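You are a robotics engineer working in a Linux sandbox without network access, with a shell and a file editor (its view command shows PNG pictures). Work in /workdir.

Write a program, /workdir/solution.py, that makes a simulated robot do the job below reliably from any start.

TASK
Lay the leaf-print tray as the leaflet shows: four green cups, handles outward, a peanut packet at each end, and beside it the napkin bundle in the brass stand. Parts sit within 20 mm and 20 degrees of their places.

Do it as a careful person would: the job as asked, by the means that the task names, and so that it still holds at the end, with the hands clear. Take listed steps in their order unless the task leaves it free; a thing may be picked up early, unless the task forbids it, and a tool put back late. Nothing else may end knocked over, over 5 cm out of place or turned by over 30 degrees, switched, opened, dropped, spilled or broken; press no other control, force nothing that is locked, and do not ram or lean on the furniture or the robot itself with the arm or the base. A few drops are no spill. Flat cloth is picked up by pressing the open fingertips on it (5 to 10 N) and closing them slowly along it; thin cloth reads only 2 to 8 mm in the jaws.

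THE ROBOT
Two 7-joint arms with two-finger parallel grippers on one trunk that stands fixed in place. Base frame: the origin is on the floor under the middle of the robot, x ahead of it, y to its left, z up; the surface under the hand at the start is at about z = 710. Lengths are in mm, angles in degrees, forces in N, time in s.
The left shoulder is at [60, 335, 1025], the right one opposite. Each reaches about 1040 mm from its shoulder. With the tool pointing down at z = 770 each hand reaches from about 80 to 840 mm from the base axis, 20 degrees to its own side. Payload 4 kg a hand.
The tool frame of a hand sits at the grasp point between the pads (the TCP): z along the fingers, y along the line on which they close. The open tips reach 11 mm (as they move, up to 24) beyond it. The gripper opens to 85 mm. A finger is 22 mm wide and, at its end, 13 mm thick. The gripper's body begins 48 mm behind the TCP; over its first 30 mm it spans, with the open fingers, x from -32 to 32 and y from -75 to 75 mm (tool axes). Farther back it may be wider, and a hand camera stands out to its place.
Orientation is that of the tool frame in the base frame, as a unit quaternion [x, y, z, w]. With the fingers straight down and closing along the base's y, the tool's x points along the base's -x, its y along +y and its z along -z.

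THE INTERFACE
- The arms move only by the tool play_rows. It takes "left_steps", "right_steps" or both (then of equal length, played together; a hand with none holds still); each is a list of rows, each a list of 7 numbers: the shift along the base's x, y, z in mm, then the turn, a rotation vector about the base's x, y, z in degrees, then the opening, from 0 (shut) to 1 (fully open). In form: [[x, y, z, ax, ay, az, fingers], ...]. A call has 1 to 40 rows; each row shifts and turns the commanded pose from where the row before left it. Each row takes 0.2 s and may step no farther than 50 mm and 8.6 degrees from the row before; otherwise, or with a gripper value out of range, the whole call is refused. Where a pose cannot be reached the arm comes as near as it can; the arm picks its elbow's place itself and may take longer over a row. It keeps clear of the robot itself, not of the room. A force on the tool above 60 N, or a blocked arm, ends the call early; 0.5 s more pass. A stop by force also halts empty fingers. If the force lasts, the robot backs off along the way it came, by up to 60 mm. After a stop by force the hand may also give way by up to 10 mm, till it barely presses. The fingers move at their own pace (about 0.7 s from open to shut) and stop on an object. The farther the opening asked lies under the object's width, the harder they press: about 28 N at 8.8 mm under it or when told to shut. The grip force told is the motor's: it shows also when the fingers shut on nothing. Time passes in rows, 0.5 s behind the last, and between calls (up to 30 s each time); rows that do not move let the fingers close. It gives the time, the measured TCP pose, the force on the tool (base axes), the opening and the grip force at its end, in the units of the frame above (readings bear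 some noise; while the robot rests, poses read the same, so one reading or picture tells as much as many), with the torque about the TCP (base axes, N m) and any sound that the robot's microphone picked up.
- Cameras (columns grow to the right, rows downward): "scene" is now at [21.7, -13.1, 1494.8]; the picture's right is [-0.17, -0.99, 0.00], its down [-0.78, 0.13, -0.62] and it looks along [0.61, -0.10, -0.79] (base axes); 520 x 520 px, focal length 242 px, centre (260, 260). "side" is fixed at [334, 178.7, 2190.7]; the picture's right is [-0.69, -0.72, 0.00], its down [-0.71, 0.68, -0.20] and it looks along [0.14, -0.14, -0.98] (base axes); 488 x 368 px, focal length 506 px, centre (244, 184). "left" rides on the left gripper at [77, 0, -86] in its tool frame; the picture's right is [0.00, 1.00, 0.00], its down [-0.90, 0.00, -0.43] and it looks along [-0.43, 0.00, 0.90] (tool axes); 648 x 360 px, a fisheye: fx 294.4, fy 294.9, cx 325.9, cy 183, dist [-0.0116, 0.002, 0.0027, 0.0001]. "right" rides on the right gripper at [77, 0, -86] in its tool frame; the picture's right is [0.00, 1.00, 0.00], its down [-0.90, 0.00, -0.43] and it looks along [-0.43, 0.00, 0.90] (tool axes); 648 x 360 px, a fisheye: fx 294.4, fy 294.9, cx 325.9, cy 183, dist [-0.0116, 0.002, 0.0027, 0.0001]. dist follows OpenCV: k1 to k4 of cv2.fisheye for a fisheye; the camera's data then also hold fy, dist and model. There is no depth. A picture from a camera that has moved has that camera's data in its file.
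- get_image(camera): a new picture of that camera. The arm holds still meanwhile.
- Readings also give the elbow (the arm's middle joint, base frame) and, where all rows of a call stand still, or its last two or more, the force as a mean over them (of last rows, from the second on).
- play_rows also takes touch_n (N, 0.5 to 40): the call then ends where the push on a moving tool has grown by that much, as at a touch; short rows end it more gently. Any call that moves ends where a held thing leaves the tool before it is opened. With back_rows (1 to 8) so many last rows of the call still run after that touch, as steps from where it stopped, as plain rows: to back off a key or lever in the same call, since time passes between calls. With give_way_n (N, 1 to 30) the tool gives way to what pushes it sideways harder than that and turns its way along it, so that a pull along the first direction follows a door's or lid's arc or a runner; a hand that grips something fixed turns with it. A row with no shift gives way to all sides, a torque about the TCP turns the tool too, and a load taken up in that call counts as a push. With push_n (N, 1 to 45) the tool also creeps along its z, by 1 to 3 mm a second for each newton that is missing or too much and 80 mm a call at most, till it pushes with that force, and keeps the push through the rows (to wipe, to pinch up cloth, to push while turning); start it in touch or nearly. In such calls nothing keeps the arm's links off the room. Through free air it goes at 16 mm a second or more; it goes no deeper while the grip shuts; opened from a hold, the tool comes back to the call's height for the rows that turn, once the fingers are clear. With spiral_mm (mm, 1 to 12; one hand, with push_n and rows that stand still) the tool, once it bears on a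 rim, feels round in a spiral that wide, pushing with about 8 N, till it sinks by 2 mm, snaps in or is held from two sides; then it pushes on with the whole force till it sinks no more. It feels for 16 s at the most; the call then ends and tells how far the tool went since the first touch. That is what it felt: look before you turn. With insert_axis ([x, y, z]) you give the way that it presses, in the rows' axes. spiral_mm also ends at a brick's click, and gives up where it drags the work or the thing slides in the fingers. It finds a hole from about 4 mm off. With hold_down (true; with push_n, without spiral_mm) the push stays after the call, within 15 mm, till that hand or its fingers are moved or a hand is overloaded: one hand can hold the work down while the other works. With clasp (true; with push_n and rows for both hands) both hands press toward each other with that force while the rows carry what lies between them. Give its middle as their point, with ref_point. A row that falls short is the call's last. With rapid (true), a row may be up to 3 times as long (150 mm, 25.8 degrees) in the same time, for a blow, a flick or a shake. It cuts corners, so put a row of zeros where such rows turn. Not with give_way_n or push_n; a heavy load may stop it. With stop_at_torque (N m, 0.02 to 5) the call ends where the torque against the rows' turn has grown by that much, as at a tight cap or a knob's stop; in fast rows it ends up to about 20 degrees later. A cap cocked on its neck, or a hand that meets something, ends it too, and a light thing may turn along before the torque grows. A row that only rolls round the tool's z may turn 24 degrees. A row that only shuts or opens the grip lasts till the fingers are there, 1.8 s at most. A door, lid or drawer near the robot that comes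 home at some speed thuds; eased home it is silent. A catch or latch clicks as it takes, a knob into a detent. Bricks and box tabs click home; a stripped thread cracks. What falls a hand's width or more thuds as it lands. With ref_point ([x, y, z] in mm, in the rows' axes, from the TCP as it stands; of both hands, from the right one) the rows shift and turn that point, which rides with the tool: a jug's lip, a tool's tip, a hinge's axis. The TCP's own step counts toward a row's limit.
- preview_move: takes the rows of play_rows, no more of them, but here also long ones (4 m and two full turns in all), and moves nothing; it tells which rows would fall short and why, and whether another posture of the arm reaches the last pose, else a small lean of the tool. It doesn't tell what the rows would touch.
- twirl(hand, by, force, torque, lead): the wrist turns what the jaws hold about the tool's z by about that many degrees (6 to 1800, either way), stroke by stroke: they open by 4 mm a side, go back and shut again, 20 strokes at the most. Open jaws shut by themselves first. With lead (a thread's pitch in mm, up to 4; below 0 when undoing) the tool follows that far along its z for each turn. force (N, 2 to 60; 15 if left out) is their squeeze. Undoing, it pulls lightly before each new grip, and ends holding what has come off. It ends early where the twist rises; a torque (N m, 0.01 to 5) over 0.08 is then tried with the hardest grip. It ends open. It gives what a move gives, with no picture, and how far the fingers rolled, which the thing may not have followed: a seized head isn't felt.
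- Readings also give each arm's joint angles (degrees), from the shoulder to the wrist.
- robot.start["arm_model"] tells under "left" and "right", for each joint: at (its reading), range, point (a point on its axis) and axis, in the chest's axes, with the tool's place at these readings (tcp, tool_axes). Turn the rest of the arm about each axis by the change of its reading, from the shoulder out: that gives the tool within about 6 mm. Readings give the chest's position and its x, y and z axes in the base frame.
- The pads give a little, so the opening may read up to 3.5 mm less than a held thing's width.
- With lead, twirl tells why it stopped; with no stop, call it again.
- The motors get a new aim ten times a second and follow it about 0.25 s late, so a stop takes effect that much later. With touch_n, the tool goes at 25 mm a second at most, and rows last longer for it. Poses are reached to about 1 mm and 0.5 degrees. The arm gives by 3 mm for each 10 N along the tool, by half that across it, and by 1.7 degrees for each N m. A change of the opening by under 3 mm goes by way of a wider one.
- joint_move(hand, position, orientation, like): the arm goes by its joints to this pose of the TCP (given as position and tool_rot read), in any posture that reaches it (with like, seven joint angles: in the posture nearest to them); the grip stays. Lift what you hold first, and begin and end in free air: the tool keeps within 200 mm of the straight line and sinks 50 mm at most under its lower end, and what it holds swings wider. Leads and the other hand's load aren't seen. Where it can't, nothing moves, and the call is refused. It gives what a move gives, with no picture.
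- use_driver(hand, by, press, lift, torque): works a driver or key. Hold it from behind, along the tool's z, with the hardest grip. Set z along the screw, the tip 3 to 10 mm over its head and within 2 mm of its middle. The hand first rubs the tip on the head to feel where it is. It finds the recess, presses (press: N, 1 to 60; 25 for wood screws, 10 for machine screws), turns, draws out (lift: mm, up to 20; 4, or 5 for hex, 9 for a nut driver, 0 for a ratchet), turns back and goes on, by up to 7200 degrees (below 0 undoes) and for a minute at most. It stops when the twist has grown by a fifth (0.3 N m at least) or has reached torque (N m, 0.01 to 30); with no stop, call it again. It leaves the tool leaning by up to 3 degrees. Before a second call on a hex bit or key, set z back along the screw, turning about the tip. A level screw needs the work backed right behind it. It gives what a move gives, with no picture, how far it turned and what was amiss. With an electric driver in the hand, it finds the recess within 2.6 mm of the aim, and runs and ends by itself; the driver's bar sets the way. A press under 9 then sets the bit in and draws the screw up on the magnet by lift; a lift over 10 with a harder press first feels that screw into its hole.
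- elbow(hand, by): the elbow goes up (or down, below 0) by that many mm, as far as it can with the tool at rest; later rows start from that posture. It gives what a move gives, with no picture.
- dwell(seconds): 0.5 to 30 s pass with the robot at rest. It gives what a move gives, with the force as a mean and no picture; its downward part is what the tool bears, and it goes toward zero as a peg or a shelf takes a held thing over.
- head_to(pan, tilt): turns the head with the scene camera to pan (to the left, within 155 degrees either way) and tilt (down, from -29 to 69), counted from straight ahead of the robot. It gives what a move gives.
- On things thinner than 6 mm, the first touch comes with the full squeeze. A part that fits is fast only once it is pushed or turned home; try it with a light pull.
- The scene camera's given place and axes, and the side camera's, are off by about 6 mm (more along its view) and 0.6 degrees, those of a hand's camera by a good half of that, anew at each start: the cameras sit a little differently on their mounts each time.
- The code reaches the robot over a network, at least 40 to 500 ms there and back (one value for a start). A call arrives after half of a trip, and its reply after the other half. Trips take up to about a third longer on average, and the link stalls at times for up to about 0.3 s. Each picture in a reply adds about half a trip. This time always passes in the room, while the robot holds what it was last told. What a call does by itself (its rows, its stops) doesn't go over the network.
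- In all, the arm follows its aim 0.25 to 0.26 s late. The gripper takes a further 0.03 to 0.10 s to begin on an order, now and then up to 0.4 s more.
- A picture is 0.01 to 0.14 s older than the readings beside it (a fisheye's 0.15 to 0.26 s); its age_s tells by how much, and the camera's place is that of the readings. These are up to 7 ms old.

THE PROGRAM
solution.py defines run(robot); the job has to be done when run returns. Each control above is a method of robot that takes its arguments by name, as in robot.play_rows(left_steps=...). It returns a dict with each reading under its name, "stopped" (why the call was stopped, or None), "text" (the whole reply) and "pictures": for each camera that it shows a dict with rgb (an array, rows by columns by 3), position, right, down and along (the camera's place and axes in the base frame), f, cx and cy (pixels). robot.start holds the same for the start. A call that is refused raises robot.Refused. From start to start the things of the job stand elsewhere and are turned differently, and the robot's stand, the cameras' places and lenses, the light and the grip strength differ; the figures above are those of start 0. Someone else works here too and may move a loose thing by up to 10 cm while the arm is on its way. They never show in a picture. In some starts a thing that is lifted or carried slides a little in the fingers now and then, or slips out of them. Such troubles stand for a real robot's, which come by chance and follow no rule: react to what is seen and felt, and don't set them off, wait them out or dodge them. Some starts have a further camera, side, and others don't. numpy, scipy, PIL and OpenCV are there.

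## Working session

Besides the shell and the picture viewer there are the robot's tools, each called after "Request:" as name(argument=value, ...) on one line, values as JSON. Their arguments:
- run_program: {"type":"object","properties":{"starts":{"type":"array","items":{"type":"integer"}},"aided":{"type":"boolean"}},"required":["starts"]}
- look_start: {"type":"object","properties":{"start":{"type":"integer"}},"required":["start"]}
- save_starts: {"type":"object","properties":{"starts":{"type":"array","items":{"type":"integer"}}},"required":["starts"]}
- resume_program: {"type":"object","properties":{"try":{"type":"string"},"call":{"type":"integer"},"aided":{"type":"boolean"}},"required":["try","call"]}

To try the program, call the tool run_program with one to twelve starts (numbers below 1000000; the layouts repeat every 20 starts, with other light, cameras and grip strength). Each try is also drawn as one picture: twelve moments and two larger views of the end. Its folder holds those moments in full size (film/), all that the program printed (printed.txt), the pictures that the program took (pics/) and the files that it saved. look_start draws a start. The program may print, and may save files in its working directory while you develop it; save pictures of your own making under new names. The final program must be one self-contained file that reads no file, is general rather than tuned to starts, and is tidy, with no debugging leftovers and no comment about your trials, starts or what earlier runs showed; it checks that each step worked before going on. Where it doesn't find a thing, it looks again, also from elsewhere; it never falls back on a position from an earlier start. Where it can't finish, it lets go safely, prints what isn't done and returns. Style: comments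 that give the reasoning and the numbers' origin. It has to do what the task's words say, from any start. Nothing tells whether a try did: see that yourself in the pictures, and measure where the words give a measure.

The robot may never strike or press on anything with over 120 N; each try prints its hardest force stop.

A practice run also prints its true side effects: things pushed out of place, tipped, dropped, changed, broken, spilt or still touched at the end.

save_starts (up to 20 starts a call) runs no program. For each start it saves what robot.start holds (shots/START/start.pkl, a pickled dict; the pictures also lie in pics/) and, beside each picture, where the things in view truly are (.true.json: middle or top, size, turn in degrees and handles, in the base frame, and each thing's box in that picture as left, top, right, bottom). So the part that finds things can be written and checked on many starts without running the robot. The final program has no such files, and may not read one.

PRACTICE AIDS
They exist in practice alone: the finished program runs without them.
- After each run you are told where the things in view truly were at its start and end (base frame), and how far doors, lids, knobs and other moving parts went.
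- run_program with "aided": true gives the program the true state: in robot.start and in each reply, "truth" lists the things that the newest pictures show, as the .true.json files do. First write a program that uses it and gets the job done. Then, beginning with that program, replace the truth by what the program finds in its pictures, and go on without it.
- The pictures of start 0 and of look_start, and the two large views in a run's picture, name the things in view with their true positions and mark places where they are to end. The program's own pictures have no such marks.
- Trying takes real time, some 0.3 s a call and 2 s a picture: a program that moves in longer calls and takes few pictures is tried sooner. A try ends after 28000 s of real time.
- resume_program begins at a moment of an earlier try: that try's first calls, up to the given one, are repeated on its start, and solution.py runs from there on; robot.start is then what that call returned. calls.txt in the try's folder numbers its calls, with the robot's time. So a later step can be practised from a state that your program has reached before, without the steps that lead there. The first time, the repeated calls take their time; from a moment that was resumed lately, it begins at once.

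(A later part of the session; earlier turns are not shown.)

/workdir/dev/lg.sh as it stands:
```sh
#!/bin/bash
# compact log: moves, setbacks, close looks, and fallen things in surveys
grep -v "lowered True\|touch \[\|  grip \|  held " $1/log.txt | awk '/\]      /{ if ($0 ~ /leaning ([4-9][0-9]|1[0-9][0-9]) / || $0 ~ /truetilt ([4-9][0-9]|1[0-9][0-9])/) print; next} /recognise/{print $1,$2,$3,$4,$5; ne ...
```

```bash
cd /workdir && for s in 11 9; do echo == $s; W=140 bash dev/lg.sh runs/031_start$s | sed -n '/CASE/,$p' | grep -v "recognise True\|failed pick" | head -64; done
```

```text
== 11
[528 p54] CASE bycups True
[528 p54] MOVE packet at (763, -286, 714) t 1 l 0 -> [ 753.7 -271.7 744. ] yaw 1 tip 0 | right pitch 12 cost 4.6 room [4.1 2.4] 0s
[547 p55] close packet at (763, -286, 714) t 1 l 0 q0.67 err [-2. 1.2 -0.5] yaw 0 truetilt 0
[572 p56] CASE corner True
[572 p56] MOVE packet at (758, -58, 714) t 1 l 0 -> [721.8 -42.5 734. ] yaw -18 tip 0 | right pitch 15 cost 6.1 room [3.8 4.5] 0s
[587 p57] close packet at (758, -58, 714) t 1 l 0 q0.52 err [-2.3 -0.8 -0.5] yaw 0 truetilt 0
[609 p58] SABOTAGE DONE
[653 p65] MOVE packet at (754, -272, 714) t 1 l 0 -> [ 768.7 -297.7 714. ] yaw 1 tip 0 | right pitch 15 cost 4.3 room [-6.5 9.3] 1s SLIDE
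[662 p66] close packet at (750, -272, 714) t 0 l 0 q0.64 err [-3.8 -1.2 -0.5] yaw -1 truetilt 0
[674 p66] pushed [ 774.9 -296.4 759.5] [-0.5 1.5 4.3] None
[679 p67] close packet at (771, -294, 716) t 3 l 0 q0.67 err [-3.3 -0.4 1. ] yaw 1 truetilt 0
[679 p67] MOVE packet at (723, -46, 721) t -20 l 0 -> [760.6 -62.4 728.7] yaw 2 tip 21 | right pitch 24 cost 4.6 room [5.7 7.6] 4s
[692 p68] close packet at (723, -38, 721) t -17 l 0 q0.68 err [-3.8 -0.5 4.3] yaw 0 truetilt 8
[692 p68] failed check_surroundings q0.71
[692 p68] SETBACK the cup is not where it was
[722 p73] MOVE bundle at (766, -436, 713) t 1 l 0 -> [ 473. -105.7 718.8] yaw -0 tip 0 | right pitch 12 cost 0.1 room [10.3 99. ] 0s
[731 p74] close bundle at (766, -436, 713) t 1 l 0 q0.95 err [-3.5 0.3 -0.5] yaw 0 truetilt 0
[763 p76] close bundle at (473, -106, 719) t -0 l 0 q0.92 err [-3. 0.3 1.3] yaw -0 truetilt 0
[763 p76] MOVE stand at (766, -436, 710) t 1 l 0 -> [ 780.9 -426.9 710. ] yaw 3 tip 0 | right pitch 12 cost 0.4 room [88.1 80.3] 0s
[772 p77] close stand at (766, -436, 710) t 1 l 0 q0.53 err [-2.5 0.3 0. ] yaw 0 truetilt 0
[796 p79] close stand at (781, -427, 710) t 3 l 0 q0.54 err [-1.1 0.1 0. ] yaw 0 truetilt 0
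[824 p84] MOVE bundle at (473, -106, 719) t -0 l 0 -> [ 780.9 -426.9 713. ] yaw 3 tip 0 | right pitch 12 cost 0.2 room [99. 10.3] 0s
[832 p85] close bundle at (473, -106, 719) t -0 l 0 q0.92 err [-3. 0.3 1.3] yaw -0 truetilt 0
[846 p86] close stand at (781, -427, 710) t 3 l 0 q0.56 err [-1.1 0.1 0. ] yaw 0 truetilt 0
[862 p87] close bundle at (781, -427, 713) t 3 l 0 q0.95 err [-2.1 -0.9 -0.5] yaw 0 truetilt 0
[890 p92] MOVE packet at (723, -38, 721) t -17 l 0 -> [761.1 -49.4 733.7] yaw 3 tip 21 | right pitch 42 cost 3.6 room [ 9.9 12.4] 2s
[903 p93] close packet at (723, -38, 721) t -17 l 0 q0.59 err [-3.8 -0.5 4.3] yaw 0 truetilt 8
[912 p93] SETBACK no hold of the packet
[943 p98] MOVE packet at (727, -43, 719) t -16 l 0 -> [761.1 -49.4 733.7] yaw 3 tip 21 | right pitch 50 cost 3.7 room [11.7 13. ] 3s
[957 p99] close packet at (727, -43, 719) t -16 l 0 q0.58 err [-3.6 -0.7 2.2] yaw -1 truetilt 8
[967 p99] SETBACK no hold of the packet
[999 p104] MOVE cup at (819, -206, 715) t 3 l 0 -> [ 811.1 -200. 714. ] yaw 3 tip 0 | right pitch 24 cost 1.3 room [9.3 8.3] 0s
[1009 p105] close cup at (819, -206, 715) t -0 l 0 q0.78 err [-1.7 -1.2 0.7] yaw -2 truetilt 0
[1009 p105] failed check_surroundings q0.35
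[1009 p105] SETBACK the tray is not where it was
[1038 p110] MOVE cup at (819, -206, 715) t 3 l 0 -> [ 811.1 -200. 714. ] yaw 3 tip 0 | right pitch 33 cost 2.1 room [8.3 5.9] 0s
[1047 p111] close cup at (819, -206, 715) t 3 l 0 q0.76 err [-1.7 -0.6 0.7] yaw 1 truetilt 0
[1047 p111] failed check_surroundings q0.45
[1047 p111] SETBACK the tray is not where it was
[1076 p116] MOVE cup at (819, -206, 715) t 3 l 0 -> [ 811.1 -200. 714. ] yaw 3 tip 0 | right pitch 24 cost 3.2 room [9.5 8.6] 0s
[1086 p117] close cup at (819, -206, 715) t -0 l 0 q0.79 err [-1.7 -1.2 0.7] yaw -2 truetilt 0
[1086 p117] failed check_surroundings q0.34
[1086 p117] SETBACK the tray is not where it was
[1115 p122] MOVE cup at (819, -206, 715) t 3 l 0 -> [ 811.1 -200. 714. ] yaw 3 tip 0 | right pitch 33 cost 4.0 room [8.5 5.9] 0s
[1123 p123] close cup at (819, -206, 715) t 3 l 0 q0.77 err [-1.7 -0.6 0.7] yaw 1 truetilt 0
[1123 p123] failed check_surroundings q0.42
[1123 p123] SETBACK the tray is not where it was
[1152 p128] MOVE cup at (819, -206, 715) t 3 l 0 -> [518.1 14.3 718.8] yaw 60 tip 0 | right pitch 24 cost 4.6 room [ 5.5 66. ] 1s
[1164 p129] close cup at (819, -206, 715) t 3 l 0 q0.77 err [-1.6 -0.6 0.7] yaw 1 truetilt 0
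[1164 p129] failed check_surroundings q0.33
[1164 p129] SETBACK the tray is not where it was
[1192 p134] MOVE cup at (819, -206, 715) t 3 l 0 -> [ 811.1 -200. 714. ] yaw 3 tip 0 | right pitch 42 cost 4.8 room [5. 2.6] 1s
[1202 p135] close cup at (819, -206, 715) t 3 l 0 q0.71 err [-1.6 -0.6 0.7] yaw 1 truetilt 0
[1202 p135] failed check_surroundings q0.39
[1202 p135] SETBACK the tray is not where it was
[1232 p140] MOVE cup at (819, -206, 715) t 3 l 0 -> [ 811.1 -200. 714. ] yaw 3 tip 0 | right pitch 24 cost 5.2 room [9.4 8.6] 2s
[1242 p141] close cup at (819, -206, 715) t -0 l 0 q0.81 err [-1.6 -1.3 0.7] yaw -2 truetilt 0
[1242 p141] failed check_surroundings q0.33
[1242 p141] SETBACK the tray is not where it was
[1271 p146] MOVE cup at (819, -206, 715) t 3 l 0 -> [518.1 14.3 718.8] yaw 0 tip 0 | right pitch 33 cost 5.5 room [ 4.4 64.3] 2s
[1284 p147] close cup at (819, -206, 715) t 3 l 0 q0.72 err [-1.6 -0.8 0.7] yaw 1 truetilt 0
[1319 p149] close cup at (518, 14, 718) t -3 l 0 q0.95 err [-0.9 -0.2 -0.5] yaw -3 truetilt 0
[1319 p149] MOVE cup at (518, 14, 718) t -3 l 0 -> [ 811.1 -200. 714. ] yaw 3 tip 0 | right pitch 24 cost 0.8 room [72.7 8.6] 0s
[1331 p150] close cup at (518, 14, 718) t -3 l 0 q0.96 err [-0.9 -0.2 -0.5] yaw -3 truetilt 0
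== 9
[565 p63] CASE over True
[565 p63] MOVE packet at (714, -183, 714) t 1 l 0 -> [ 689.4 -251.4 728. ] yaw -7 tip 0 | right pitch 12 cost 3.6 room [4.1 4.5] 0s
[574 p64] close packet at (714, -183, 714) t 1 l 0 q0.68 err [-1.2 1.6 -0.5] yaw 0 truetilt 0
[595 p65] CASE corner True
[595 p65] MOVE packet at (709, 45, 714) t 1 l 0 -> [681.5 63.6 728. ] yaw -28 tip 0 | left pitch 12 cost 5.1 room [4.1 3.4] 0s
[640 p70] close packet at (709, 45, 714) t 1 l 0 q0.62 err [-2. 2.5 -0.5] yaw -1 truetilt 0
[662 p71] SABOTAGE DONE
[695 p77] MOVE packet at (682, 61, 720) t -26 l 0 -> [712.8 46.4 728. ] yaw 1 tip 15 | right pitch 42 cost 2.2 room [9.5 9.6] 3s
[706 p78] close packet at (682, 61, 720) t -26 l 0 q0.64 err [-1.9 0.8 2.2] yaw -1 truetilt 10
[712 p78] SETBACK the hand met something on its way to the packet
[740 p83] MOVE packet at (685, -260, 716) t 0 l 14 -> [ 642.1 -284.7 716.4] yaw 0 tip 14 | right pitch 14 cost 0.9 room [ 5.9 -4. ] 1s SLIDE
[754 p84] close packet at (685, -260, 716) t 0 l 14 q0.55 err [-1.4 1. -0.4] yaw 0 truetilt 25
[766 p84] pushed [ 642.9 -295.2 753.1] [ 0.2 -0.3 1.8] None
[771 p85] close packet at (651, -278, 710) t -2 l 0 q0.64 err [-0.9 0.9 -1.5] yaw 0 truetilt 2
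[771 p85] MOVE packet at (682, 61, 720) t -26 l 0 -> [712.8 46.4 733.7] yaw 1 tip 21 | right pitch 50 cost 2.7 room [10.1 14.2] 3s
[790 p86] close packet at (683, 66, 720) t -25 l 0 q0.55 err [-2.8 2.2 2.2] yaw 1 truetilt 10
[800 p86] SETBACK no hold of the packet
[828 p91] MOVE bundle at (717, -333, 713) t 1 l 0 -> [408. 4.9 717.9] yaw -1 tip 0 | right pitch 0 cost 0.0 room [12. 99.] 0s
[837 p92] close bundle at (717, -333, 713) t 1 l 0 q0.89 err [-2.1 0.6 -0.5] yaw -1 truetilt 0
[848 p92] stop play_rows row 11 (right hand): the held thing left the tool [ 558.5 -339.1 915. ] [ 0.1 0.4 -0.2]
[848 p92] text heard: thud
[852 p92] SETBACK no hold of the bundle
[878 p97] MOVE stand at (717, -333, 710) t 1 l 0 -> [ 729.1 -348.7 710. ] yaw 2 tip 0 | right pitch 12 cost 0.4 room [25.9 32.1] 0s
[886 p98] close stand at (717, -333, 710) t 1 l 0 q0.62 err [0.9 0.6 0. ] yaw 0 truetilt 0
[909 p100] close stand at (733, -368, 710) t 2 l 0 q0.60 err [-0.4 0.3 0. ] yaw 0 truetilt 0
[909 p100] MOVE stand at (733, -368, 710) t 2 l 0 -> [ 729.1 -348.7 710. ] yaw 2 tip 0 | right pitch 12 cost 0.4 room [42.9 32.1] 0s
[914 p101] close stand at (733, -368, 710) t 2 l 0 q0.61 err [-0.4 0.3 0. ] yaw 0 truetilt 0
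[920 p101] stop play_rows row 8 (right hand): the held thing left the tool [ 730.9 -356.9 826.3] [0.8 0.2 0.8]
[924 p101] SETBACK no hold of the stand
[950 p106] MOVE stand at (733, -368, 710) t 2 l 0 -> [ 729.1 -348.7 710. ] yaw 2 tip 0 | right pitch 24 cost 0.5 room [40.6 34.4] 0s
[958 p107] close stand at (733, -368, 710) t 2 l 0 q0.64 err [-0.4 -0.7 0. ] yaw -1 truetilt 0
[981 p109] close stand at (729, -349, 710) t 2 l 0 q0.72 err [0.1 0.3 0. ] yaw 0 truetilt 0
[1006 p114] MOVE bundle at (554, -339, 710) t 1 l 0 -> [ 729.1 -348.7 713. ] yaw 2 tip 0 | right pitch 12 cost 0.1 room [99. 10.3] 0s
[1013 p115] close bundle at (554, -339, 710) t 1 l 0 q0.89 err [0.1 1.2 0.2] yaw -0 truetilt 0
[1028 p116] close stand at (729, -349, 710) t 2 l 0 q0.66 err [0.1 0.3 0. ] yaw 0 truetilt 0
[1044 p117] close bundle at (729, -349, 713) t 2 l 0 q0.82 err [ 0.1 0.3 -0.5] yaw 0 truetilt 0
[1070 p122] MOVE packet at (691, 53, 719) t -22 l 0 -> [715.6 29.1 728. ] yaw 2 tip 15 | right pitch 24 cost 3.4 room [19.1 5.3] 2s
[1081 p123] close packet at (691, 53, 719) t -22 l 0 q0.60 err [-1.4 1.7 0.3] yaw -1 truetilt 12
[1104 p125] close packet at (716, 29, 714) t 2 l 0 q0.69 err [-0.4 0.1 -0.5] yaw -1 truetilt 0
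[1104 p125] MOVE packet at (651, -278, 711) t -8 l 0 -> [ 448.6 -221. 717.9] yaw 20 tip 0 | right pitch 15 cost 4.5 room [12. 9.6] 2s
[1113 p126] close packet at (651, -278, 711) t -8 l 0 q0.68 err [-1. 1.3 -1. ] yaw 0 truetilt 2
[1137 p128] close packet at (449, -221, 718) t 20 l 0 q0.63 err [-2.4 0. -0.5] yaw 1 truetilt 0
[1137 p128] MOVE packet at (449, -221, 718) t 20 l 0 -> [ 723.8 -198.8 728. ] yaw 2 tip 15 | right pitch 12 cost 1.6 room [10. 10.9] 1s
[1145 p129] close packet at (449, -221, 718) t 20 l 0 q0.60 err [-2.4 0. -0.5] yaw 1 truetilt 0
[1171 p131] close packet at (724, -199, 714) t 2 l 0 q0.64 err [-4.2 0.2 -0.5] yaw 1 truetilt 0
[1196 p136] ROUND END [] [(721, -85, 720, -88, 0)] [(717, 32, 724, -87, 0), (728, -199, 724, -89, 0)]
[1196 p136] CASE rimend True
[1196 p136] MOVE packet at (724, -199, 714) t 2 l 0 -> [ 726.5 -233.8 728. ] yaw -3 tip 0 | right pitch 12 cost 1.9 room [ 4.1 23.3] 0s
[1205 p137] close packet at (724, -199, 714) t 2 l 0 q0.63 err [-4.2 0.2 -0.5] yaw 1 truetilt 0
[1227 p138] CASE turned True
[1227 p138] MOVE packet at (716, 33, 714) t 3 l 0 -> [720.6 47.5 728. ] yaw -47 tip 0 | left pitch 12 cost 3.0 room [ 7.3 14.3] 0s
[1238 p139] close packet at (716, 33, 714) t 3 l 0 q0.64 err [-1.5 0.9 -0.3] yaw -0 truetilt 0
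[1265 p140] SABOTAGE DONE
[1300 p146] MOVE packet at (729, -227, 717) t 3 l 0 -> [ 729.3 -196.8 716.9] yaw 3 tip 0 | right pitch 15 cost 3.1 room [22.5 6.9] 0s SLIDE
[1308 p147] close packet at (729, -227, 717) t 3 l 0 q0.56 err [-0.7 1.2 -0.6] yaw 2 truetilt 12
[1319 p147] pushed [ 737.1 -195.7 759.5] [0.4 0.3 3.6] None
[1324 p148] close packet at (729, -197, 714) t 3 l 0 q0.67 err [-0.7 1.2 -0.5] yaw 0 truetilt 0
[1324 p148] MOVE packet at (719, 46, 721) t -47 l 0 -> [717.4 31.6 728. ] yaw 2 tip 15 | left pitch 24 cost 2.5 room [20.3 13.1] 1s
[1336 p149] close packet at (716, 59, 721) t -45 l 0 q0.75 err [-2.8 1.3 4. ] yaw 0 truetilt 10
[1336 p149] failed check_surroundings q0.69
[1336 p149] SETBACK the cup is not where it was
[1366 p154] MOVE bundle at (729, -349, 713) t 2 l 0 -> [408. 4.9 717.9] yaw -1 tip 0 | right pitch 12 cost 0.1 room [10.3 99. ] 0s
[1374 p155] close bundle at (729, -349, 713) t 2 l 0 q0.87 err [ 0.1 0.3 -0.5] yaw 0 truetilt 0
[1405 p157] close bundle at (408, 5, 718) t -1 l 0 q0.90 err [-1. 1.9 0.4] yaw -0 truetilt 0
```

```bash
cd /workdir && grep "     tray" runs/031_start11/log.txt | cut -c1-130 | sed -n '6,14p'; echo; sed -n '/^\[653 /,/^\[692 /p' runs/031_start11/log.txt | grep -v "]      " | cut -c1-170; for s in 14 3 18 0; do echo == $s; W=140 bash dev/lg.sh runs/031_start$s | sed -n '/CASE/,$p' | grep -v "recognise True\|failed pick\|bundle\|stand\|cup at" | awk '/SABOTAGE/{on=1} /CASE/{print; on=0} on' | head -44; done
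```

```text
[653 p65]      tray at (764, -176, 708), turned 2, leaning 0 q0.53 err [-0.1 -5.4 -2.3] yaw 1 truetilt 0
[722 p73]      tray at (767, -163, 713), turned 3, leaning 0 q0.54 err [-1.9  0.8  1.1] yaw 0 truetilt 0
[824 p84]      tray at (767, -163, 713), turned 3, leaning 0 q0.54 err [-1.9  0.8  1.1] yaw 0 truetilt 0
[890 p92]      tray at (767, -163, 713), turned 3, leaning 0 q0.54 err [-1.9  0.8  1.1] yaw 0 truetilt 0
[943 p98]      tray at (767, -163, 713), turned 3, leaning 0 q0.54 err [-3.9  3.8  2.1] yaw 0 truetilt 0
[999 p104]      tray at (767, -163, 713), turned 3, leaning 0 q0.54 err [-9.9  8.8  2.1] yaw -1 truetilt 0
[1038 p110]      tray at (767, -163, 713), turned 3, leaning 0 q0.54 err [-9.9  8.8  2.1] yaw -1 truetilt 0
[1076 p116]      tray at (767, -163, 713), turned 3, leaning 0 q0.54 err [-9.9  8.8  2.1] yaw -1 truetilt 0
[1115 p122]      tray at (767, -163, 713), turned 3, leaning 0 q0.54 err [-9.9  8.8  2.1] yaw -1 truetilt 0

[653 p65] recognise True 1s {'right': array([ 3.7, -0.9,  1.2, -0.2,  0.1, -0. ])}
[653 p65] MOVE packet at (754, -272, 714), turned 1, leaning 0 -> [ 768.7 -297.7  714. ] yaw 1 tip 0 | right pitch 15 tcp [ 4.4  0.  45.3] cost 4.3 room [-6.5  9.3] 1s SL
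[662 p66]    close packet at (750, -272, 714), turned 0, leaning 0 q0.64 err [-3.8 -1.2 -0.5] yaw -1 truetilt 0
[668 p66]    stop play_rows row 9 (right hand): touch [ 754.  -272.7  759.6] [-1.   0.5 -0.3]
[674 p66]    pushed [ 774.9 -296.4  759.5] [-0.5  1.5  4.3] None
[679 p67]    close packet at (771, -294, 716), turned 3, leaning 0 q0.67 err [-3.3 -0.4  1. ] yaw 1 truetilt 0
[679 p67] MOVE packet at (723, -46, 721), turned -20, leaning 0 -> [760.6 -62.4 728.7] yaw 2 tip 21 | right pitch 24 tcp [-22.2   0.   28.5] cost 4.6 room [5.7 7.6] 4s
[692 p68]    close packet at (723, -38, 721), turned -17, leaning 0 q0.68 err [-3.8 -0.5  4.3] yaw 0 truetilt 8
== 14
[540 p53] CASE over True
[584 p55] CASE turned False
[584 p55] SABOTAGE DONE
[888 p88] MOVE packet at (861, -310, 716) t -0 l 12 -> [ 834.5 -325. 716.4] yaw -0 tip 12 | right pitch 36 cost 4.6 room [12.9 9.8] 0s SLIDE
[898 p89] close packet at (861, -310, 716) t -0 l 12 q0.56 err [-0.2 2.1 -0.3] yaw 1 truetilt 23
[910 p89] pushed [ 833.8 -330.7 752.9] [ 0.4 -0.7 0.1] None
[916 p90] close packet at (853, -308, 710) t -1 l 0 q0.69 err [-1.3 3.4 -4.5] yaw -0 truetilt 18
[916 p90] MOVE packet at (853, -308, 710) t -1 l 0 -> [ 826.7 -322.6 710. ] yaw -1 tip 0 | right pitch 30 cost 1.5 room [-3.2 1.4] 1s SLIDE
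[926 p91] close packet at (853, -308, 710) t -1 l 0 q0.54 err [-1.3 3.4 -4.5] yaw -0 truetilt 18
[938 p91] pushed [ 830.4 -322.4 755.6] [1.4 0.5 5.2] None
[944 p92] close packet at (840, -310, 710) t -5 l 0 q0.60 err [-1.3 0.9 -1.5] yaw -1 truetilt 0
[944 p92] MOVE packet at (840, -310, 710) t -5 l 0 -> [ 813.8 -325.1 710. ] yaw -5 tip 0 | right pitch 30 cost 1.3 room [0.6 1.5] 0s SLIDE
[950 p93] close packet at (840, -310, 710) t -5 l 0 q0.60 err [-1.3 0.9 -1.5] yaw -1 truetilt 0
[950 p93] failed check_surroundings q0.57
[950 p93] SETBACK the cup is not where it was
[1118 p113] MOVE packet at (840, -310, 710) t -5 l 0 -> [ 813.8 -325.1 710. ] yaw -5 tip 0 | right pitch 45 cost 1.7 room [15.2 27.8] 0s SLI
[1128 p114] close packet at (840, -310, 710) t -5 l 0 q0.63 err [-1.3 0.9 -1.5] yaw -1 truetilt 0
[1141 p114] pushed [ 812.6 -321.1 754.5] [-0.7 -0.7 6. ] None
[1146 p115] close packet at (821, -329, 710) t -5 l 0 q0.69 err [-1.6 1.2 -1.5] yaw 0 truetilt 1
[1146 p115] MOVE packet at (821, -329, 710) t -5 l 0 -> [ 878.1 -229.5 728.7] yaw 3 tip 21 | right pitch 33 cost 4.1 room [19.1 7. ] 3s
[1160 p116] close packet at (821, -329, 710) t -5 l 0 q0.70 err [-1.6 1.2 -1.5] yaw 0 truetilt 1
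[1190 p118] close packet at (878, -229, 714) t 3 l 0 q0.69 err [ 0.1 0.5 -0.5] yaw -1 truetilt 0
[1234 p123] ROUND END [] [(869, -112, 720, -89, 0)] [(866, 8, 724, -89, 0), (878, -230, 724, -86, 0)]
[1234 p123] CASE rimend False
[1234 p123] CASE nearside False
[1234 p123] SABOTAGE DONE
[1474 p149] ROUND END [] [(869, -112, 720, -89, 0)] [(866, 8, 724, -89, 0), (878, -230, 724, -86, 0)]
[1474 p149] CASE bycups False
[1474 p149] CASE corner True
[1494 p150] SABOTAGE DONE
[1536 p157] ROUND END [] [(870, -112, 720, -89, 0)] [(866, 7, 724, -89, 0), (878, -230, 724, -86, 0)]
== 3
[483 p51] CASE nearside True
[518 p53] CASE bycups False
[518 p53] SABOTAGE DONE
[576 p59] MOVE packet at (683, -300, 714) t 22 l 14 -> [ 816.1 -284.4 733.7] yaw 1 tip 21 | right pitch 64 cost 3.0 room [27.3 11.3] 1s
[587 p60] close packet at (683, -300, 714) t 22 l 14 q0.58 err [-2.5 -1.3 0.4] yaw 1 truetilt 12
[612 p62] close packet at (816, -284, 714) t 1 l 0 q0.71 err [-2.9 -0.4 -0.5] yaw 1 truetilt 0
[639 p67] ROUND END [] [(815, -170, 719, -89, 0)] [(811, -58, 724, -89, 0), (819, -284, 724, -90, 0)]
[639 p67] CASE over False
[639 p67] CASE corner True
[698 p69] SABOTAGE DONE
[898 p95] MOVE packet at (764, -54, 723) t 28 l 0 -> [569.3 88.8 718. ] yaw -20 tip 0 | right pitch 24 cost 6.4 room [13.3 22. ] 4s
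[910 p96] close packet at (764, -54, 723) t 28 l 0 q0.57 err [-1.3 -2.5 5.4] yaw -1 truetilt 13
[919 p96] SETBACK no hold of the packet
[1082 p121] ROUND END ['1 of 2 packet(s) not in place'] [(815, -171, 719, -88, 0)] [(767, -57, 726, -69, 8), (819, -285, 724, -90, 0)]
== 18
[512 p55] CASE turned True
[548 p57] CASE corner True
[588 p59] SABOTAGE DONE
[622 p65] MOVE packet at (717, 55, 721) t -29 l 0 -> [763.2 42. 728. ] yaw 1 tip 15 | right pitch 42 cost 2.5 room [8.2 9.9] 2s
[633 p66] close packet at (717, 55, 721) t -29 l 0 q0.55 err [-2.1 -1.7 3.9] yaw -1 truetilt 11
[642 p66] SETBACK no hold of the packet
[669 p71] MOVE packet at (717, 49, 721) t -31 l 0 -> [763.2 42. 733.7] yaw 1 tip 21 | right pitch 50 cost 2.5 room [18.8 11.1] 2s
[680 p72] close packet at (714, 52, 721) t -29 l 0 q0.45 err [-5.5 1. 3.1] yaw 1 truetilt 10
[705 p74] close packet at (766, 39, 714) t -1 l 0 q0.61 err [-2.5 -2.3 -0.5] yaw 0 truetilt 0
[705 p74] MOVE packet at (781, -207, 716) t -44 l 13 -> [ 767.3 -186. 733.7] yaw 1 tip 21 | right pitch 37 cost 4.5 room [14.6 4. ] 6s
[719 p75] close packet at (781, -207, 716) t -44 l 13 q0.66 err [-1.5 -0.1 -1.3] yaw 0 truetilt 12
[748 p77] close packet at (770, -185, 714) t -3 l 0 q0.70 err [-2.4 -1.9 -0.5] yaw 0 truetilt 0
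[774 p82] ROUND END [] [(769, -75, 720, -88, 0)] [(768, 41, 724, -91, 0), (772, -183, 724, -93, 0)]
[774 p82] CASE bycups False
[774 p82] CASE nearside True
[812 p84] SABOTAGE DONE
[849 p90] MOVE packet at (632, 56, 714) t -4 l 14 -> [766.7 39.6 728. ] yaw 1 tip 15 | right pitch 56 cost 2.5 room [14.1 10.9] 1s
[860 p91] close packet at (632, 56, 714) t -4 l 14 q0.65 err [-3.2 -1.8 -1.2] yaw -0 truetilt 13
[886 p93] close packet at (767, 40, 714) t 1 l 0 q0.70 err [-4.3 -1.4 -0.5] yaw 0 truetilt 0
[917 p98] ROUND END [] [(769, -75, 719, -88, 0)] [(771, 41, 724, -89, 0), (772, -184, 724, -93, 0)]
[917 p98] CASE over True
[980 p100] CASE rimend False
[980 p100] SABOTAGE DONE
[1045 p106] MOVE packet at (752, -265, 717) t -2 l 21 -> [ 725.7 -279.8 717.1] yaw -2 tip 21 | right pitch 31 cost 5.4 room [9.9 3. ] 0s SLI
[1053 p107] close packet at (752, -265, 717) t -2 l 21 q0.69 err [-1.1 -1.2 -1.1] yaw 1 truetilt 30
[1064 p107] pushed [ 724.5 -290.8 753.3] [ 0.4 -0.3 3.9] None
[1070 p108] close packet at (745, -276, 710) t -2 l 0 q0.66 err [-1.4 -1.7 -1.5] yaw 0 truetilt 0
[1255 p133] ROUND END ['1 of 2 packet(s) not in place'] [(770, -73, 719, -88, 0)] [(746, -274, 721, -92, 0), (771, 44, 724, -89, 0)]
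== 0
[525 p55] CASE over True
[556 p57] CASE bycups False
[556 p57] SABOTAGE DONE
[758 p83] ROUND END ['1 of 2 packet(s) not in place'] [(763, -172, 720, -88, 0)] [(748, -373, 722, -91, 11), (762, -55, 724, -89, 0)]
```

```bash
cd /workdir && ls runs | sed 's/_start.*//' | uniq -c | tr '\n' ' '; echo; for r in runs/02[2-9]_*; do if [ -f $r/log.txt ]; then n=$(grep -c "SETBACK" $r/log.txt); if grep -q "SETBACK.*packet" $r/log.txt; then echo "== $r $n"; W=120 bash dev/lg.sh $r | grep -B3 -A2 "SETBACK.*packet" | grep "MOVE\|left the\|SETBACK" | cut -c1-120 | head -8; fi; else grep -H "packet" $r/printed.txt | cut -c1-120; fi; done 2>/dev/null | head -120
```

```text
      1 002       1 003       1 004       1 005       1 006       4 007       1 008       6 009       1 010       4 011       1 012       1 013       1 014       4 015       6 016      12 017       2 018       3 019       4 020       4 021      10 022      10 023      12 024       2 025       8 026       8 027      12 028      12 029       3 030       6 031 
== runs/022_start208 1
[490 p43] MOVE packet at (570, 102, 718) t -2 l 0 -> [ 868.2 -234.8 728. ] yaw 1 tip 15 | right pitch 33 cost 2.0 room [
[519 p44] SETBACK no hold of the packet
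[548 p49] MOVE packet at (576, 200, 718) t -13 l 0 -> [ 868.5 -234.9 728. ] yaw 1 tip 15 | right pitch 33 cost 2.1 room 
== runs/023_start211 1
[548 p46] MOVE packet at (474, 21, 718) t -2 l 0 -> [759.3 -58.5 728. ] yaw 1 tip 15 | right pitch 24 cost 2.1 room [10.
[570 p47] SETBACK no hold of the packet
[604 p52] MOVE packet at (498, 102, 718) t 1 l 0 -> [759.3 -58.5 728. ] yaw 1 tip 15 | right pitch 24 cost 1.8 room [10.
== runs/023_start213 1
[442 p43] MOVE packet at (612, 157, 718) t -1 l 0 -> [ 913.5 -133.8 728. ] yaw 1 tip 15 | right pitch 42 cost 2.4 room [
[470 p44] SETBACK the hand met something on its way to the packet
[496 p49] MOVE packet at (591, 108, 718) t -2 l 0 -> [ 913.5 -133.8 733.7] yaw 1 tip 21 | right pitch 33 cost 2.5 room [
runs/024_start3062/printed.txt:Looking again: no hold of the packet
runs/024_start3062/printed.txt:Looking again: no hold of the packet
runs/024_start3125/printed.txt:Looking again: the hand met something on its way to the packet
runs/024_start3125/printed.txt:Looking again: no hold of the packet
runs/024_start3125/printed.txt:Not done: 1 of 2 packet(s) not in place
runs/024_start3167/printed.txt:Looking again: the hand met something on its way to the packet
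runs/024_start3188/printed.txt:Looking again: the hand met something on its way to the packet
runs/024_start3188/printed.txt:Looking again: no hold of the packet
runs/024_start3188/printed.txt:Not done: 1 of 2 packet(s) not in place
== runs/027_start200 7
[644 p65] MOVE packet at (475, 23, 718) t -2 l 0 -> [ 765. -284. 728.] yaw 1 tip 15 | right pitch 12 cost 1.6 room [10. 
[684 p66] SETBACK no hold of the packet
[713 p71] MOVE packet at (616, 24, 712) t 4 l 0 -> [ 765. -284. 728.] yaw 1 tip 15 | right pitch 12 cost 1.5 room [18.7 
[762 p73] SETBACK no hold of the packet
[790 p78] MOVE packet at (453, 134, 718) t -123 l 0 -> [760.3 -56.1 728. ] yaw 1 tip 15 | left pitch 24 cost 3.6 room [1
[944 p88] MOVE packet at (517, 13, 718) t 39 l 0 -> [ 765. -284. 728.] yaw 1 tip 15 | right pitch 12 cost 1.6 room [ 9.9
[973 p89] SETBACK no hold of the packet
[1002 p94] MOVE packet at (605, -291, 711) t 21 l 0 -> [ 765. -284. 728.] yaw 1 tip 15 | right pitch 12 cost 1.5 room [1
== runs/027_start203 3
[476 p46] MOVE packet at (522, 107, 718) t 3 l 0 -> [ 813. -284.7 728. ] yaw 1 tip 15 | right pitch 24 cost 1.7 room [10
[510 p47] SETBACK no hold of the packet
[539 p52] MOVE packet at (571, 130, 718) t 14 l 0 -> [ 813. -284.7 728. ] yaw 1 tip 15 | right pitch 24 cost 1.6 room [1
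[594 p55] MOVE packet at (522, 23, 718) t -2 l 0 -> [808.1 -56.7 733.7] yaw 1 tip 21 | right pitch 50 cost 3.0 room [10.
[618 p56] SETBACK no hold of the packet
[649 p61] MOVE packet at (522, 23, 718) t -2 l 0 -> [808.1 -56.7 728. ] yaw 1 tip 15 | right pitch 33 cost 3.1 room [10.
== runs/027_start205 6
[862 p73] MOVE packet at (655, 252, 718) t 175 l 0 -> [580. 126.9 717.9] yaw 40 tip 0 | left pitch 0 cost 7.8 room [10. 
[935 p78] SETBACK no hold of the packet
[967 p83] MOVE packet at (655, 252, 718) t 175 l 0 -> [655. 126.7 717.9] yaw 60 tip 0 | left pitch 12 cost 7.9 room [10.
[1014 p84] SETBACK no hold of the packet
[1046 p89] MOVE packet at (669, 243, 718) t 144 l 0 -> [670. 126.7 717.9] yaw 60 tip 0 | left pitch 0 cost 7.8 room [10.
[1098 p91] SETBACK no hold of the packet
[1131 p96] MOVE packet at (671, 161, 718) t 84 l 0 -> [909.9 42.7 733.7] yaw 1 tip 21 | left pitch 33 cost 4.7 room [10.
== runs/027_start208 5
[796 p69] MOVE packet at (570, 102, 718) t -2 l 0 -> [ 864.8 -234.6 728. ] yaw 1 tip 15 | right pitch 24 cost 1.7 room [
[836 p70] SETBACK no hold of the packet
[864 p75] MOVE packet at (691, -118, 714) t -1 l 6 -> [ 864.8 -234.6 728. ] yaw 1 tip 15 | right pitch 18 cost 1.6 room 
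[912 p77] SETBACK no hold of the packet
[938 p82] MOVE packet at (576, 200, 718) t -13 l 0 -> [860.2 -6.7 733.7] yaw 1 tip 21 | right pitch 50 cost 3.0 room [10
== runs/027_start209 7
[796 p77] MOVE packet at (409, 132, 718) t -3 l 0 -> [ 713.4 -184.1 728. ] yaw 1 tip 15 | right pitch 0 cost 1.5 room [1
[835 p78] SETBACK no hold of the packet
[861 p83] MOVE packet at (547, -129, 712) t -7 l 0 -> [ 713.4 -184.1 728. ] yaw 1 tip 15 | right pitch 0 cost 1.4 room [
[899 p84] SETBACK no hold of the packet
[925 p89] MOVE packet at (552, -188, 712) t -5 l 0 -> [ 713.4 -184.1 728. ] yaw 1 tip 15 | right pitch 0 cost 1.4 room [
[972 p92] MOVE packet at (506, 247, 718) t 32 l 0 -> [709.2 43.8 728. ] yaw 1 tip 15 | right pitch 33 cost 2.0 room [42.
[995 p93] SETBACK no hold of the packet
[1021 p98] MOVE packet at (549, 227, 711) t 31 l 0 -> [709.2 43.8 728. ] yaw 1 tip 15 | right pitch 33 cost 2.0 room [13
== runs/027_start213 11
[1456 p148] MOVE packet at (612, 157, 718) t -1 l 0 -> [ 914.7 -135.5 728. ] yaw 1 tip 15 | right pitch 42 cost 2.4 room
[1498 p149] SETBACK no hold of the packet
[1523 p154] MOVE packet at (752, -110, 711) t -0 l 0 -> [ 914.7 -135.5 733.7] yaw 1 tip 21 | right pitch 33 cost 2.8 roo
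[1569 p156] SETBACK no hold of the packet
[1593 p161] MOVE packet at (643, 296, 715) t -72 l 14 -> [909.2 92.5 733.7] yaw 1 tip 21 | left pitch 46 cost 4.7 room [
[1653 p163] SETBACK no hold of the packet
[1683 p168] MOVE packet at (873, -130, 716) t 6 l 12 -> [ 914.7 -135.5 733.7] yaw 1 tip 21 | right pitch 47 cost 7.9 roo
== runs/027_start217 11
[1294 p110] MOVE packet at (585, 127, 718) t -6 l 0 -> [ 864.4 -184.9 728. ] yaw 1 tip 15 | right pitch 33 cost 1.8 room
[1344 p111] stop play_rows row 9 (right hand): the held thing left the tool [698.6 127.2 798.4] [-0.2 -0.5 0.2]
[1348 p111] SETBACK no hold of the packet
[1454 p126] MOVE packet at (630, 125, 718) t -6 l 0 -> [ 864.4 -184.9 728. ] yaw 1 tip 15 | right pitch 33 cost 1.8 room
[1508 p127] SETBACK no hold of the packet
[1612 p142] MOVE packet at (705, -125, 712) t -1 l 0 -> [ 864.4 -184.9 733.7] yaw 1 tip 21 | right pitch 24 cost 2.1 roo
[1669 p144] SETBACK no hold of the packet
[1775 p159] MOVE packet at (807, -186, 720) t 1 l 13 -> [860.2 43. 733.7] yaw 1 tip 21 | right pitch 37 cost 4.4 room [1
== runs/029_start5011 2
[403 p43] MOVE packet at (484, 137, 718) t -20 l 0 -> [ 763. -285.3 728. ] yaw 1 tip 15 | right pitch 12 cost 1.6 room [
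[422 p44] stop play_rows row 9 (right hand): the held thing left the tool [490.5 135. 799.6] [ 0.6 0.3 -0.8]
[427 p44] SETBACK no hold of the packet
[456 p49] MOVE packet at (473, 22, 718) t -2 l 0 -> [ 763. -285.3 728. ] yaw 1 tip 15 | right pitch 12 cost 1.6 room [10
[500 p52] MOVE packet at (499, 159, 715) t -8 l 10 -> [758.4 -57.4 728. ] yaw 1 tip 15 | right pitch 27 cost 2.7 room [1
[520 p53] SETBACK no hold of the packet
== runs/029_start5016 2
[450 p46] MOVE packet at (616, 172, 718) t -178 l 0 -> [ 619.4 -185.2 717.5] yaw -80 tip 0 | right pitch 24 cost 8.1 roo
[482 p48] stop play_rows row 8 (right hand): the held thing left the tool [ 626.5 -182.9 779.3] [ 0.4 -0.1 -0.6]
[486 p48] SETBACK no hold of the packet
[510 p53] MOVE packet at (696, -186, 718) t -94 l 0 -> [ 604.3 -260.2 717.5] yaw 0 tip 0 | right pitch 0 cost 6.9 room [
[552 p56] MOVE packet at (604, -260, 718) t 0 l 0 -> [911. -6.7 733.7] yaw 1 tip 21 | left pitch 42 cost 3.7 room [10. 9
[601 p61] stop play_rows row 8 (left hand): the held thing left the tool [815.9 -1.4 800.5] [ 0.3 -0.1 -0.1]
[605 p61] SETBACK no hold of the packet
== runs/029_start5017 4
[445 p46] MOVE packet at (585, 128, 718) t -6 l 0 -> [ 864.9 -184.7 728. ] yaw 1 tip 15 | right pitch 33 cost 2.1 room [
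[463 p47] stop play_rows row 9 (right hand): the held thing left the tool [595.5 126.6 801.2] [ 0.1 0.2 -0.5]
[467 p47] SETBACK no hold of the packet
[495 p52] MOVE packet at (596, 133, 718) t 19 l 0 -> [ 864.9 -184.7 733.7] yaw 1 tip 21 | right pitch 24 cost 2.6 room [
[538 p55] MOVE packet at (625, 211, 718) t 177 l 0 -> [620.9 192.8 717.7] yaw -100 tip 0 | right pitch 33 cost 6.7 room 
[559 p56] stop play_rows row 8 (right hand): the held thing left the tool [609.9 211.6 780.5] [ 0. 0.3 -0.6]
[564 p56] SETBACK no hold of the packet
[590 p61] MOVE packet at (625, 211, 718) t 177 l 0 -> [615.8 118. 717.7] yaw 60 tip 0 | left pitch 0 cost 6.8 room [10. 
```

```bash
cd /workdir && ls runs/031_start3 runs/031_start3/pics | head -20; ls runs/031_start3/pics | wc -l; cat dev/vt.py | head -30; grep -h "     packet" runs/031_start*/log.txt | grep -v "truetilt [0-2]$" | cut -c1-135 | awk '{k=$5 $6 $7; if(!(k in s)){s[k]=1; print}}' | sed 's/  */ /g' | head -40
```

```text
runs/031_start3:
calls.txt
film
film.png
log.txt
pics
printed.txt
solution.py

runs/031_start3/pics:
000_left.json
000_left.png
000_right.json
000_right.png
000_scene.json
000_scene.png
000_side.json
000_side.png
006_right.json
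006_right.png
252
import sys, pickle, time, glob; sys.path.insert(0,'dev')
from PIL import Image
from cam import sheet
for f in sorted(glob.glob('src/*.py')): exec(compile(open(f).read(), f, 'exec'))
np.set_printoptions(precision=1,suppress=True,linewidth=200)
NAMES={'green cup':'cup','peanut packet':'packet','brass napkin stand':'stand','napkin bundle':'bundle','leaf-print serving tray':'tray','snack board':'board'}
def mkviews(S, err=np.zeros(6), white=None):
    w = white_of(S[0]['rgb']) if white is None else white
    return [View(c,w,err,pose(*c['tcp']),c['width']) for c in S]
def truths(S):
    out={}
    for c in S:
        for t in c['truth'] or []:
            if t['name'] in NAMES: out[(t['name'],tuple(t['centre']))]=t
    return list(out.values())
def box_centre(th):
    return apply(th.T,{'cup':(10,0,31.5),'packet':(0,0,9.5),'stand':(0,0,34),'bundle':(0,0,52.5),'tray':(0,0,8.5),'board':(0,0,17)}[th.kind])
def compare(th,TT):
    c=[t for t in TT if NAMES[t['name']]==th.kind]
    if not c: return None
    t=min(c,key=lambda t:np.linalg.norm(box_centre(th)-t['centre']))
    yaw=t['yaw']+(90 if th.kind in('packet','tray','board') else 0)
    dy=wrap(yaw_of(th.T)-yaw)
    if th.kind in('stand','bundle','tray','board'): dy=wrap(2*dy)/2
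    return box_centre(th)-t['centre'],dy,tilt_of(th.T)-t['tilt'],t
def draw(v,things,k=1):
    im=np.ascontiguousarray((np.clip(v.rgb,0,1)**.8*255).astype(np.uint8)); im[v.clear==0]=im[v.clear==0]//2+np.uint8([0,0,70])
    im=cv2.resize(im,None,fx=k,fy=k,interpolation=cv2.INTER_CUBIC)
    for th in things:
        pts=[p for _,p,_ in outlines(th,v)]+([apply(th.T,HANDLE)] if th.kind=='cup' else [])
[616 p63] packet at (747, -371, 712), turned -2, leaning 11 q0.55 err [-0.1 0.1 -1.1] yaw -1 truetilt 11
[653 p65] packet at (723, -46, 721), turned -20, leaning 0 q0.65 err [-2.7 -0.9 4.4] yaw -1 truetilt 8
[722 p73] packet at (723, -38, 721), turned -17, leaning 0 q0.65 err [-3.8 -0.5 4.3] yaw 0 truetilt 8
[943 p98] packet at (727, -43, 719), turned -16, leaning 0 q0.64 err [-3.6 -0.7 2.2] yaw -1 truetilt 8
[999 p104] packet at (734, -54, 718), turned -16, leaning 0 q0.67 err [-3.7 0. 1.9] yaw -1 truetilt 6
[59 p7] packet at (661, 211, 715), turned 9, leaning 10 q0.54 err [-0.8 1.5 1.4] yaw -1 truetilt 17
[249 p24] packet at (662, 210, 716), turned 9, leaning 10 q0.54 err [-1.3 1.2 1.9] yaw -1 truetilt 16
[325 p32] packet at (662, 211, 715), turned 9, leaning 10 q0.54 err [-0.3 1.7 1.3] yaw -1 truetilt 16
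[639 p61] packet at (861, -309, 717), turned 1, leaning 17 q0.45 err [0.1 1.4 0.3] yaw 1 truetilt 27
[702 p69] packet at (861, -310, 716), turned -0, leaning 11 q0.50 err [-0.1 2.2 -0.5] yaw 1 truetilt 23
[622 p65] packet at (777, -204, 716), turned -45, leaning 13 q0.72 err [-1.8 -0.6 -1.5] yaw 0 truetilt 12
[622 p65] packet at (717, 55, 721), turned -29, leaning 0 q0.64 err [-2.1 -1.7 3.9] yaw -1 truetilt 11
[669 p71] packet at (781, -207, 716), turned -44, leaning 13 q0.72 err [-1.5 -0.1 -1.3] yaw 0 truetilt 12
[669 p71] packet at (717, 49, 721), turned -31, leaning 0 q0.62 err [-2.4 -1.6 3.2] yaw -1 truetilt 10
[849 p90] packet at (632, 56, 714), turned -4, leaning 14 q0.66 err [-3.2 -1.8 -1.2] yaw -0 truetilt 13
[1045 p106] packet at (752, -265, 717), turned -2, leaning 21 q0.49 err [-1.1 -1.2 -1.1] yaw 1 truetilt 30
[576 p59] packet at (683, -300, 714), turned 22, leaning 14 q0.58 err [-2.5 -1.3 0.4] yaw 1 truetilt 12
[734 p76] packet at (764, -54, 723), turned 28, leaning 0 q0.57 err [-1.3 -2.5 5.4] yaw -1 truetilt 13
[947 p101] packet at (765, -58, 717), turned 21, leaning 8 q0.67 err [-0.9 -1.2 0.3] yaw 0 truetilt 8
[695 p77] packet at (682, 61, 720), turned -26, leaning 0 q0.62 err [-1.9 0.8 2.2] yaw -1 truetilt 10
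[695 p77] packet at (688, -258, 719), turned -8, leaning 24 q0.43 err [-0.9 1.6 -0.4] yaw 1 truetilt 32
[740 p83] packet at (685, -260, 716), turned 0, leaning 14 q0.48 err [-1.4 1. -0.4] yaw 0 truetilt 25
[828 p91] packet at (691, 53, 719), turned -22, leaning 0 q0.55 err [-1.4 1.7 0.3] yaw -1 truetilt 12
[1300 p146] packet at (719, 46, 721), turned -47, leaning 0 q0.68 err [-1.6 1.2 4. ] yaw -1 truetilt 10
[1300 p146] packet at (729, -227, 717), turned 3, leaning 0 q0.49 err [-0.7 1.2 -0.6] yaw 2 truetilt 12
[1366 p154] packet at (716, 59, 721), turned -45, leaning 0 q0.68 err [-2.8 1.3 4. ] yaw 0 truetilt 10
[1579 p179] packet at (719, 47, 719), turned -44, leaning 0 q0.72 err [-2.3 2. 2.3] yaw -1 truetilt 8
[1896 p215] packet at (715, 40, 719), turned -48, leaning 0 q0.73 err [-1.5 2. 2.1] yaw -0 truetilt 8
```

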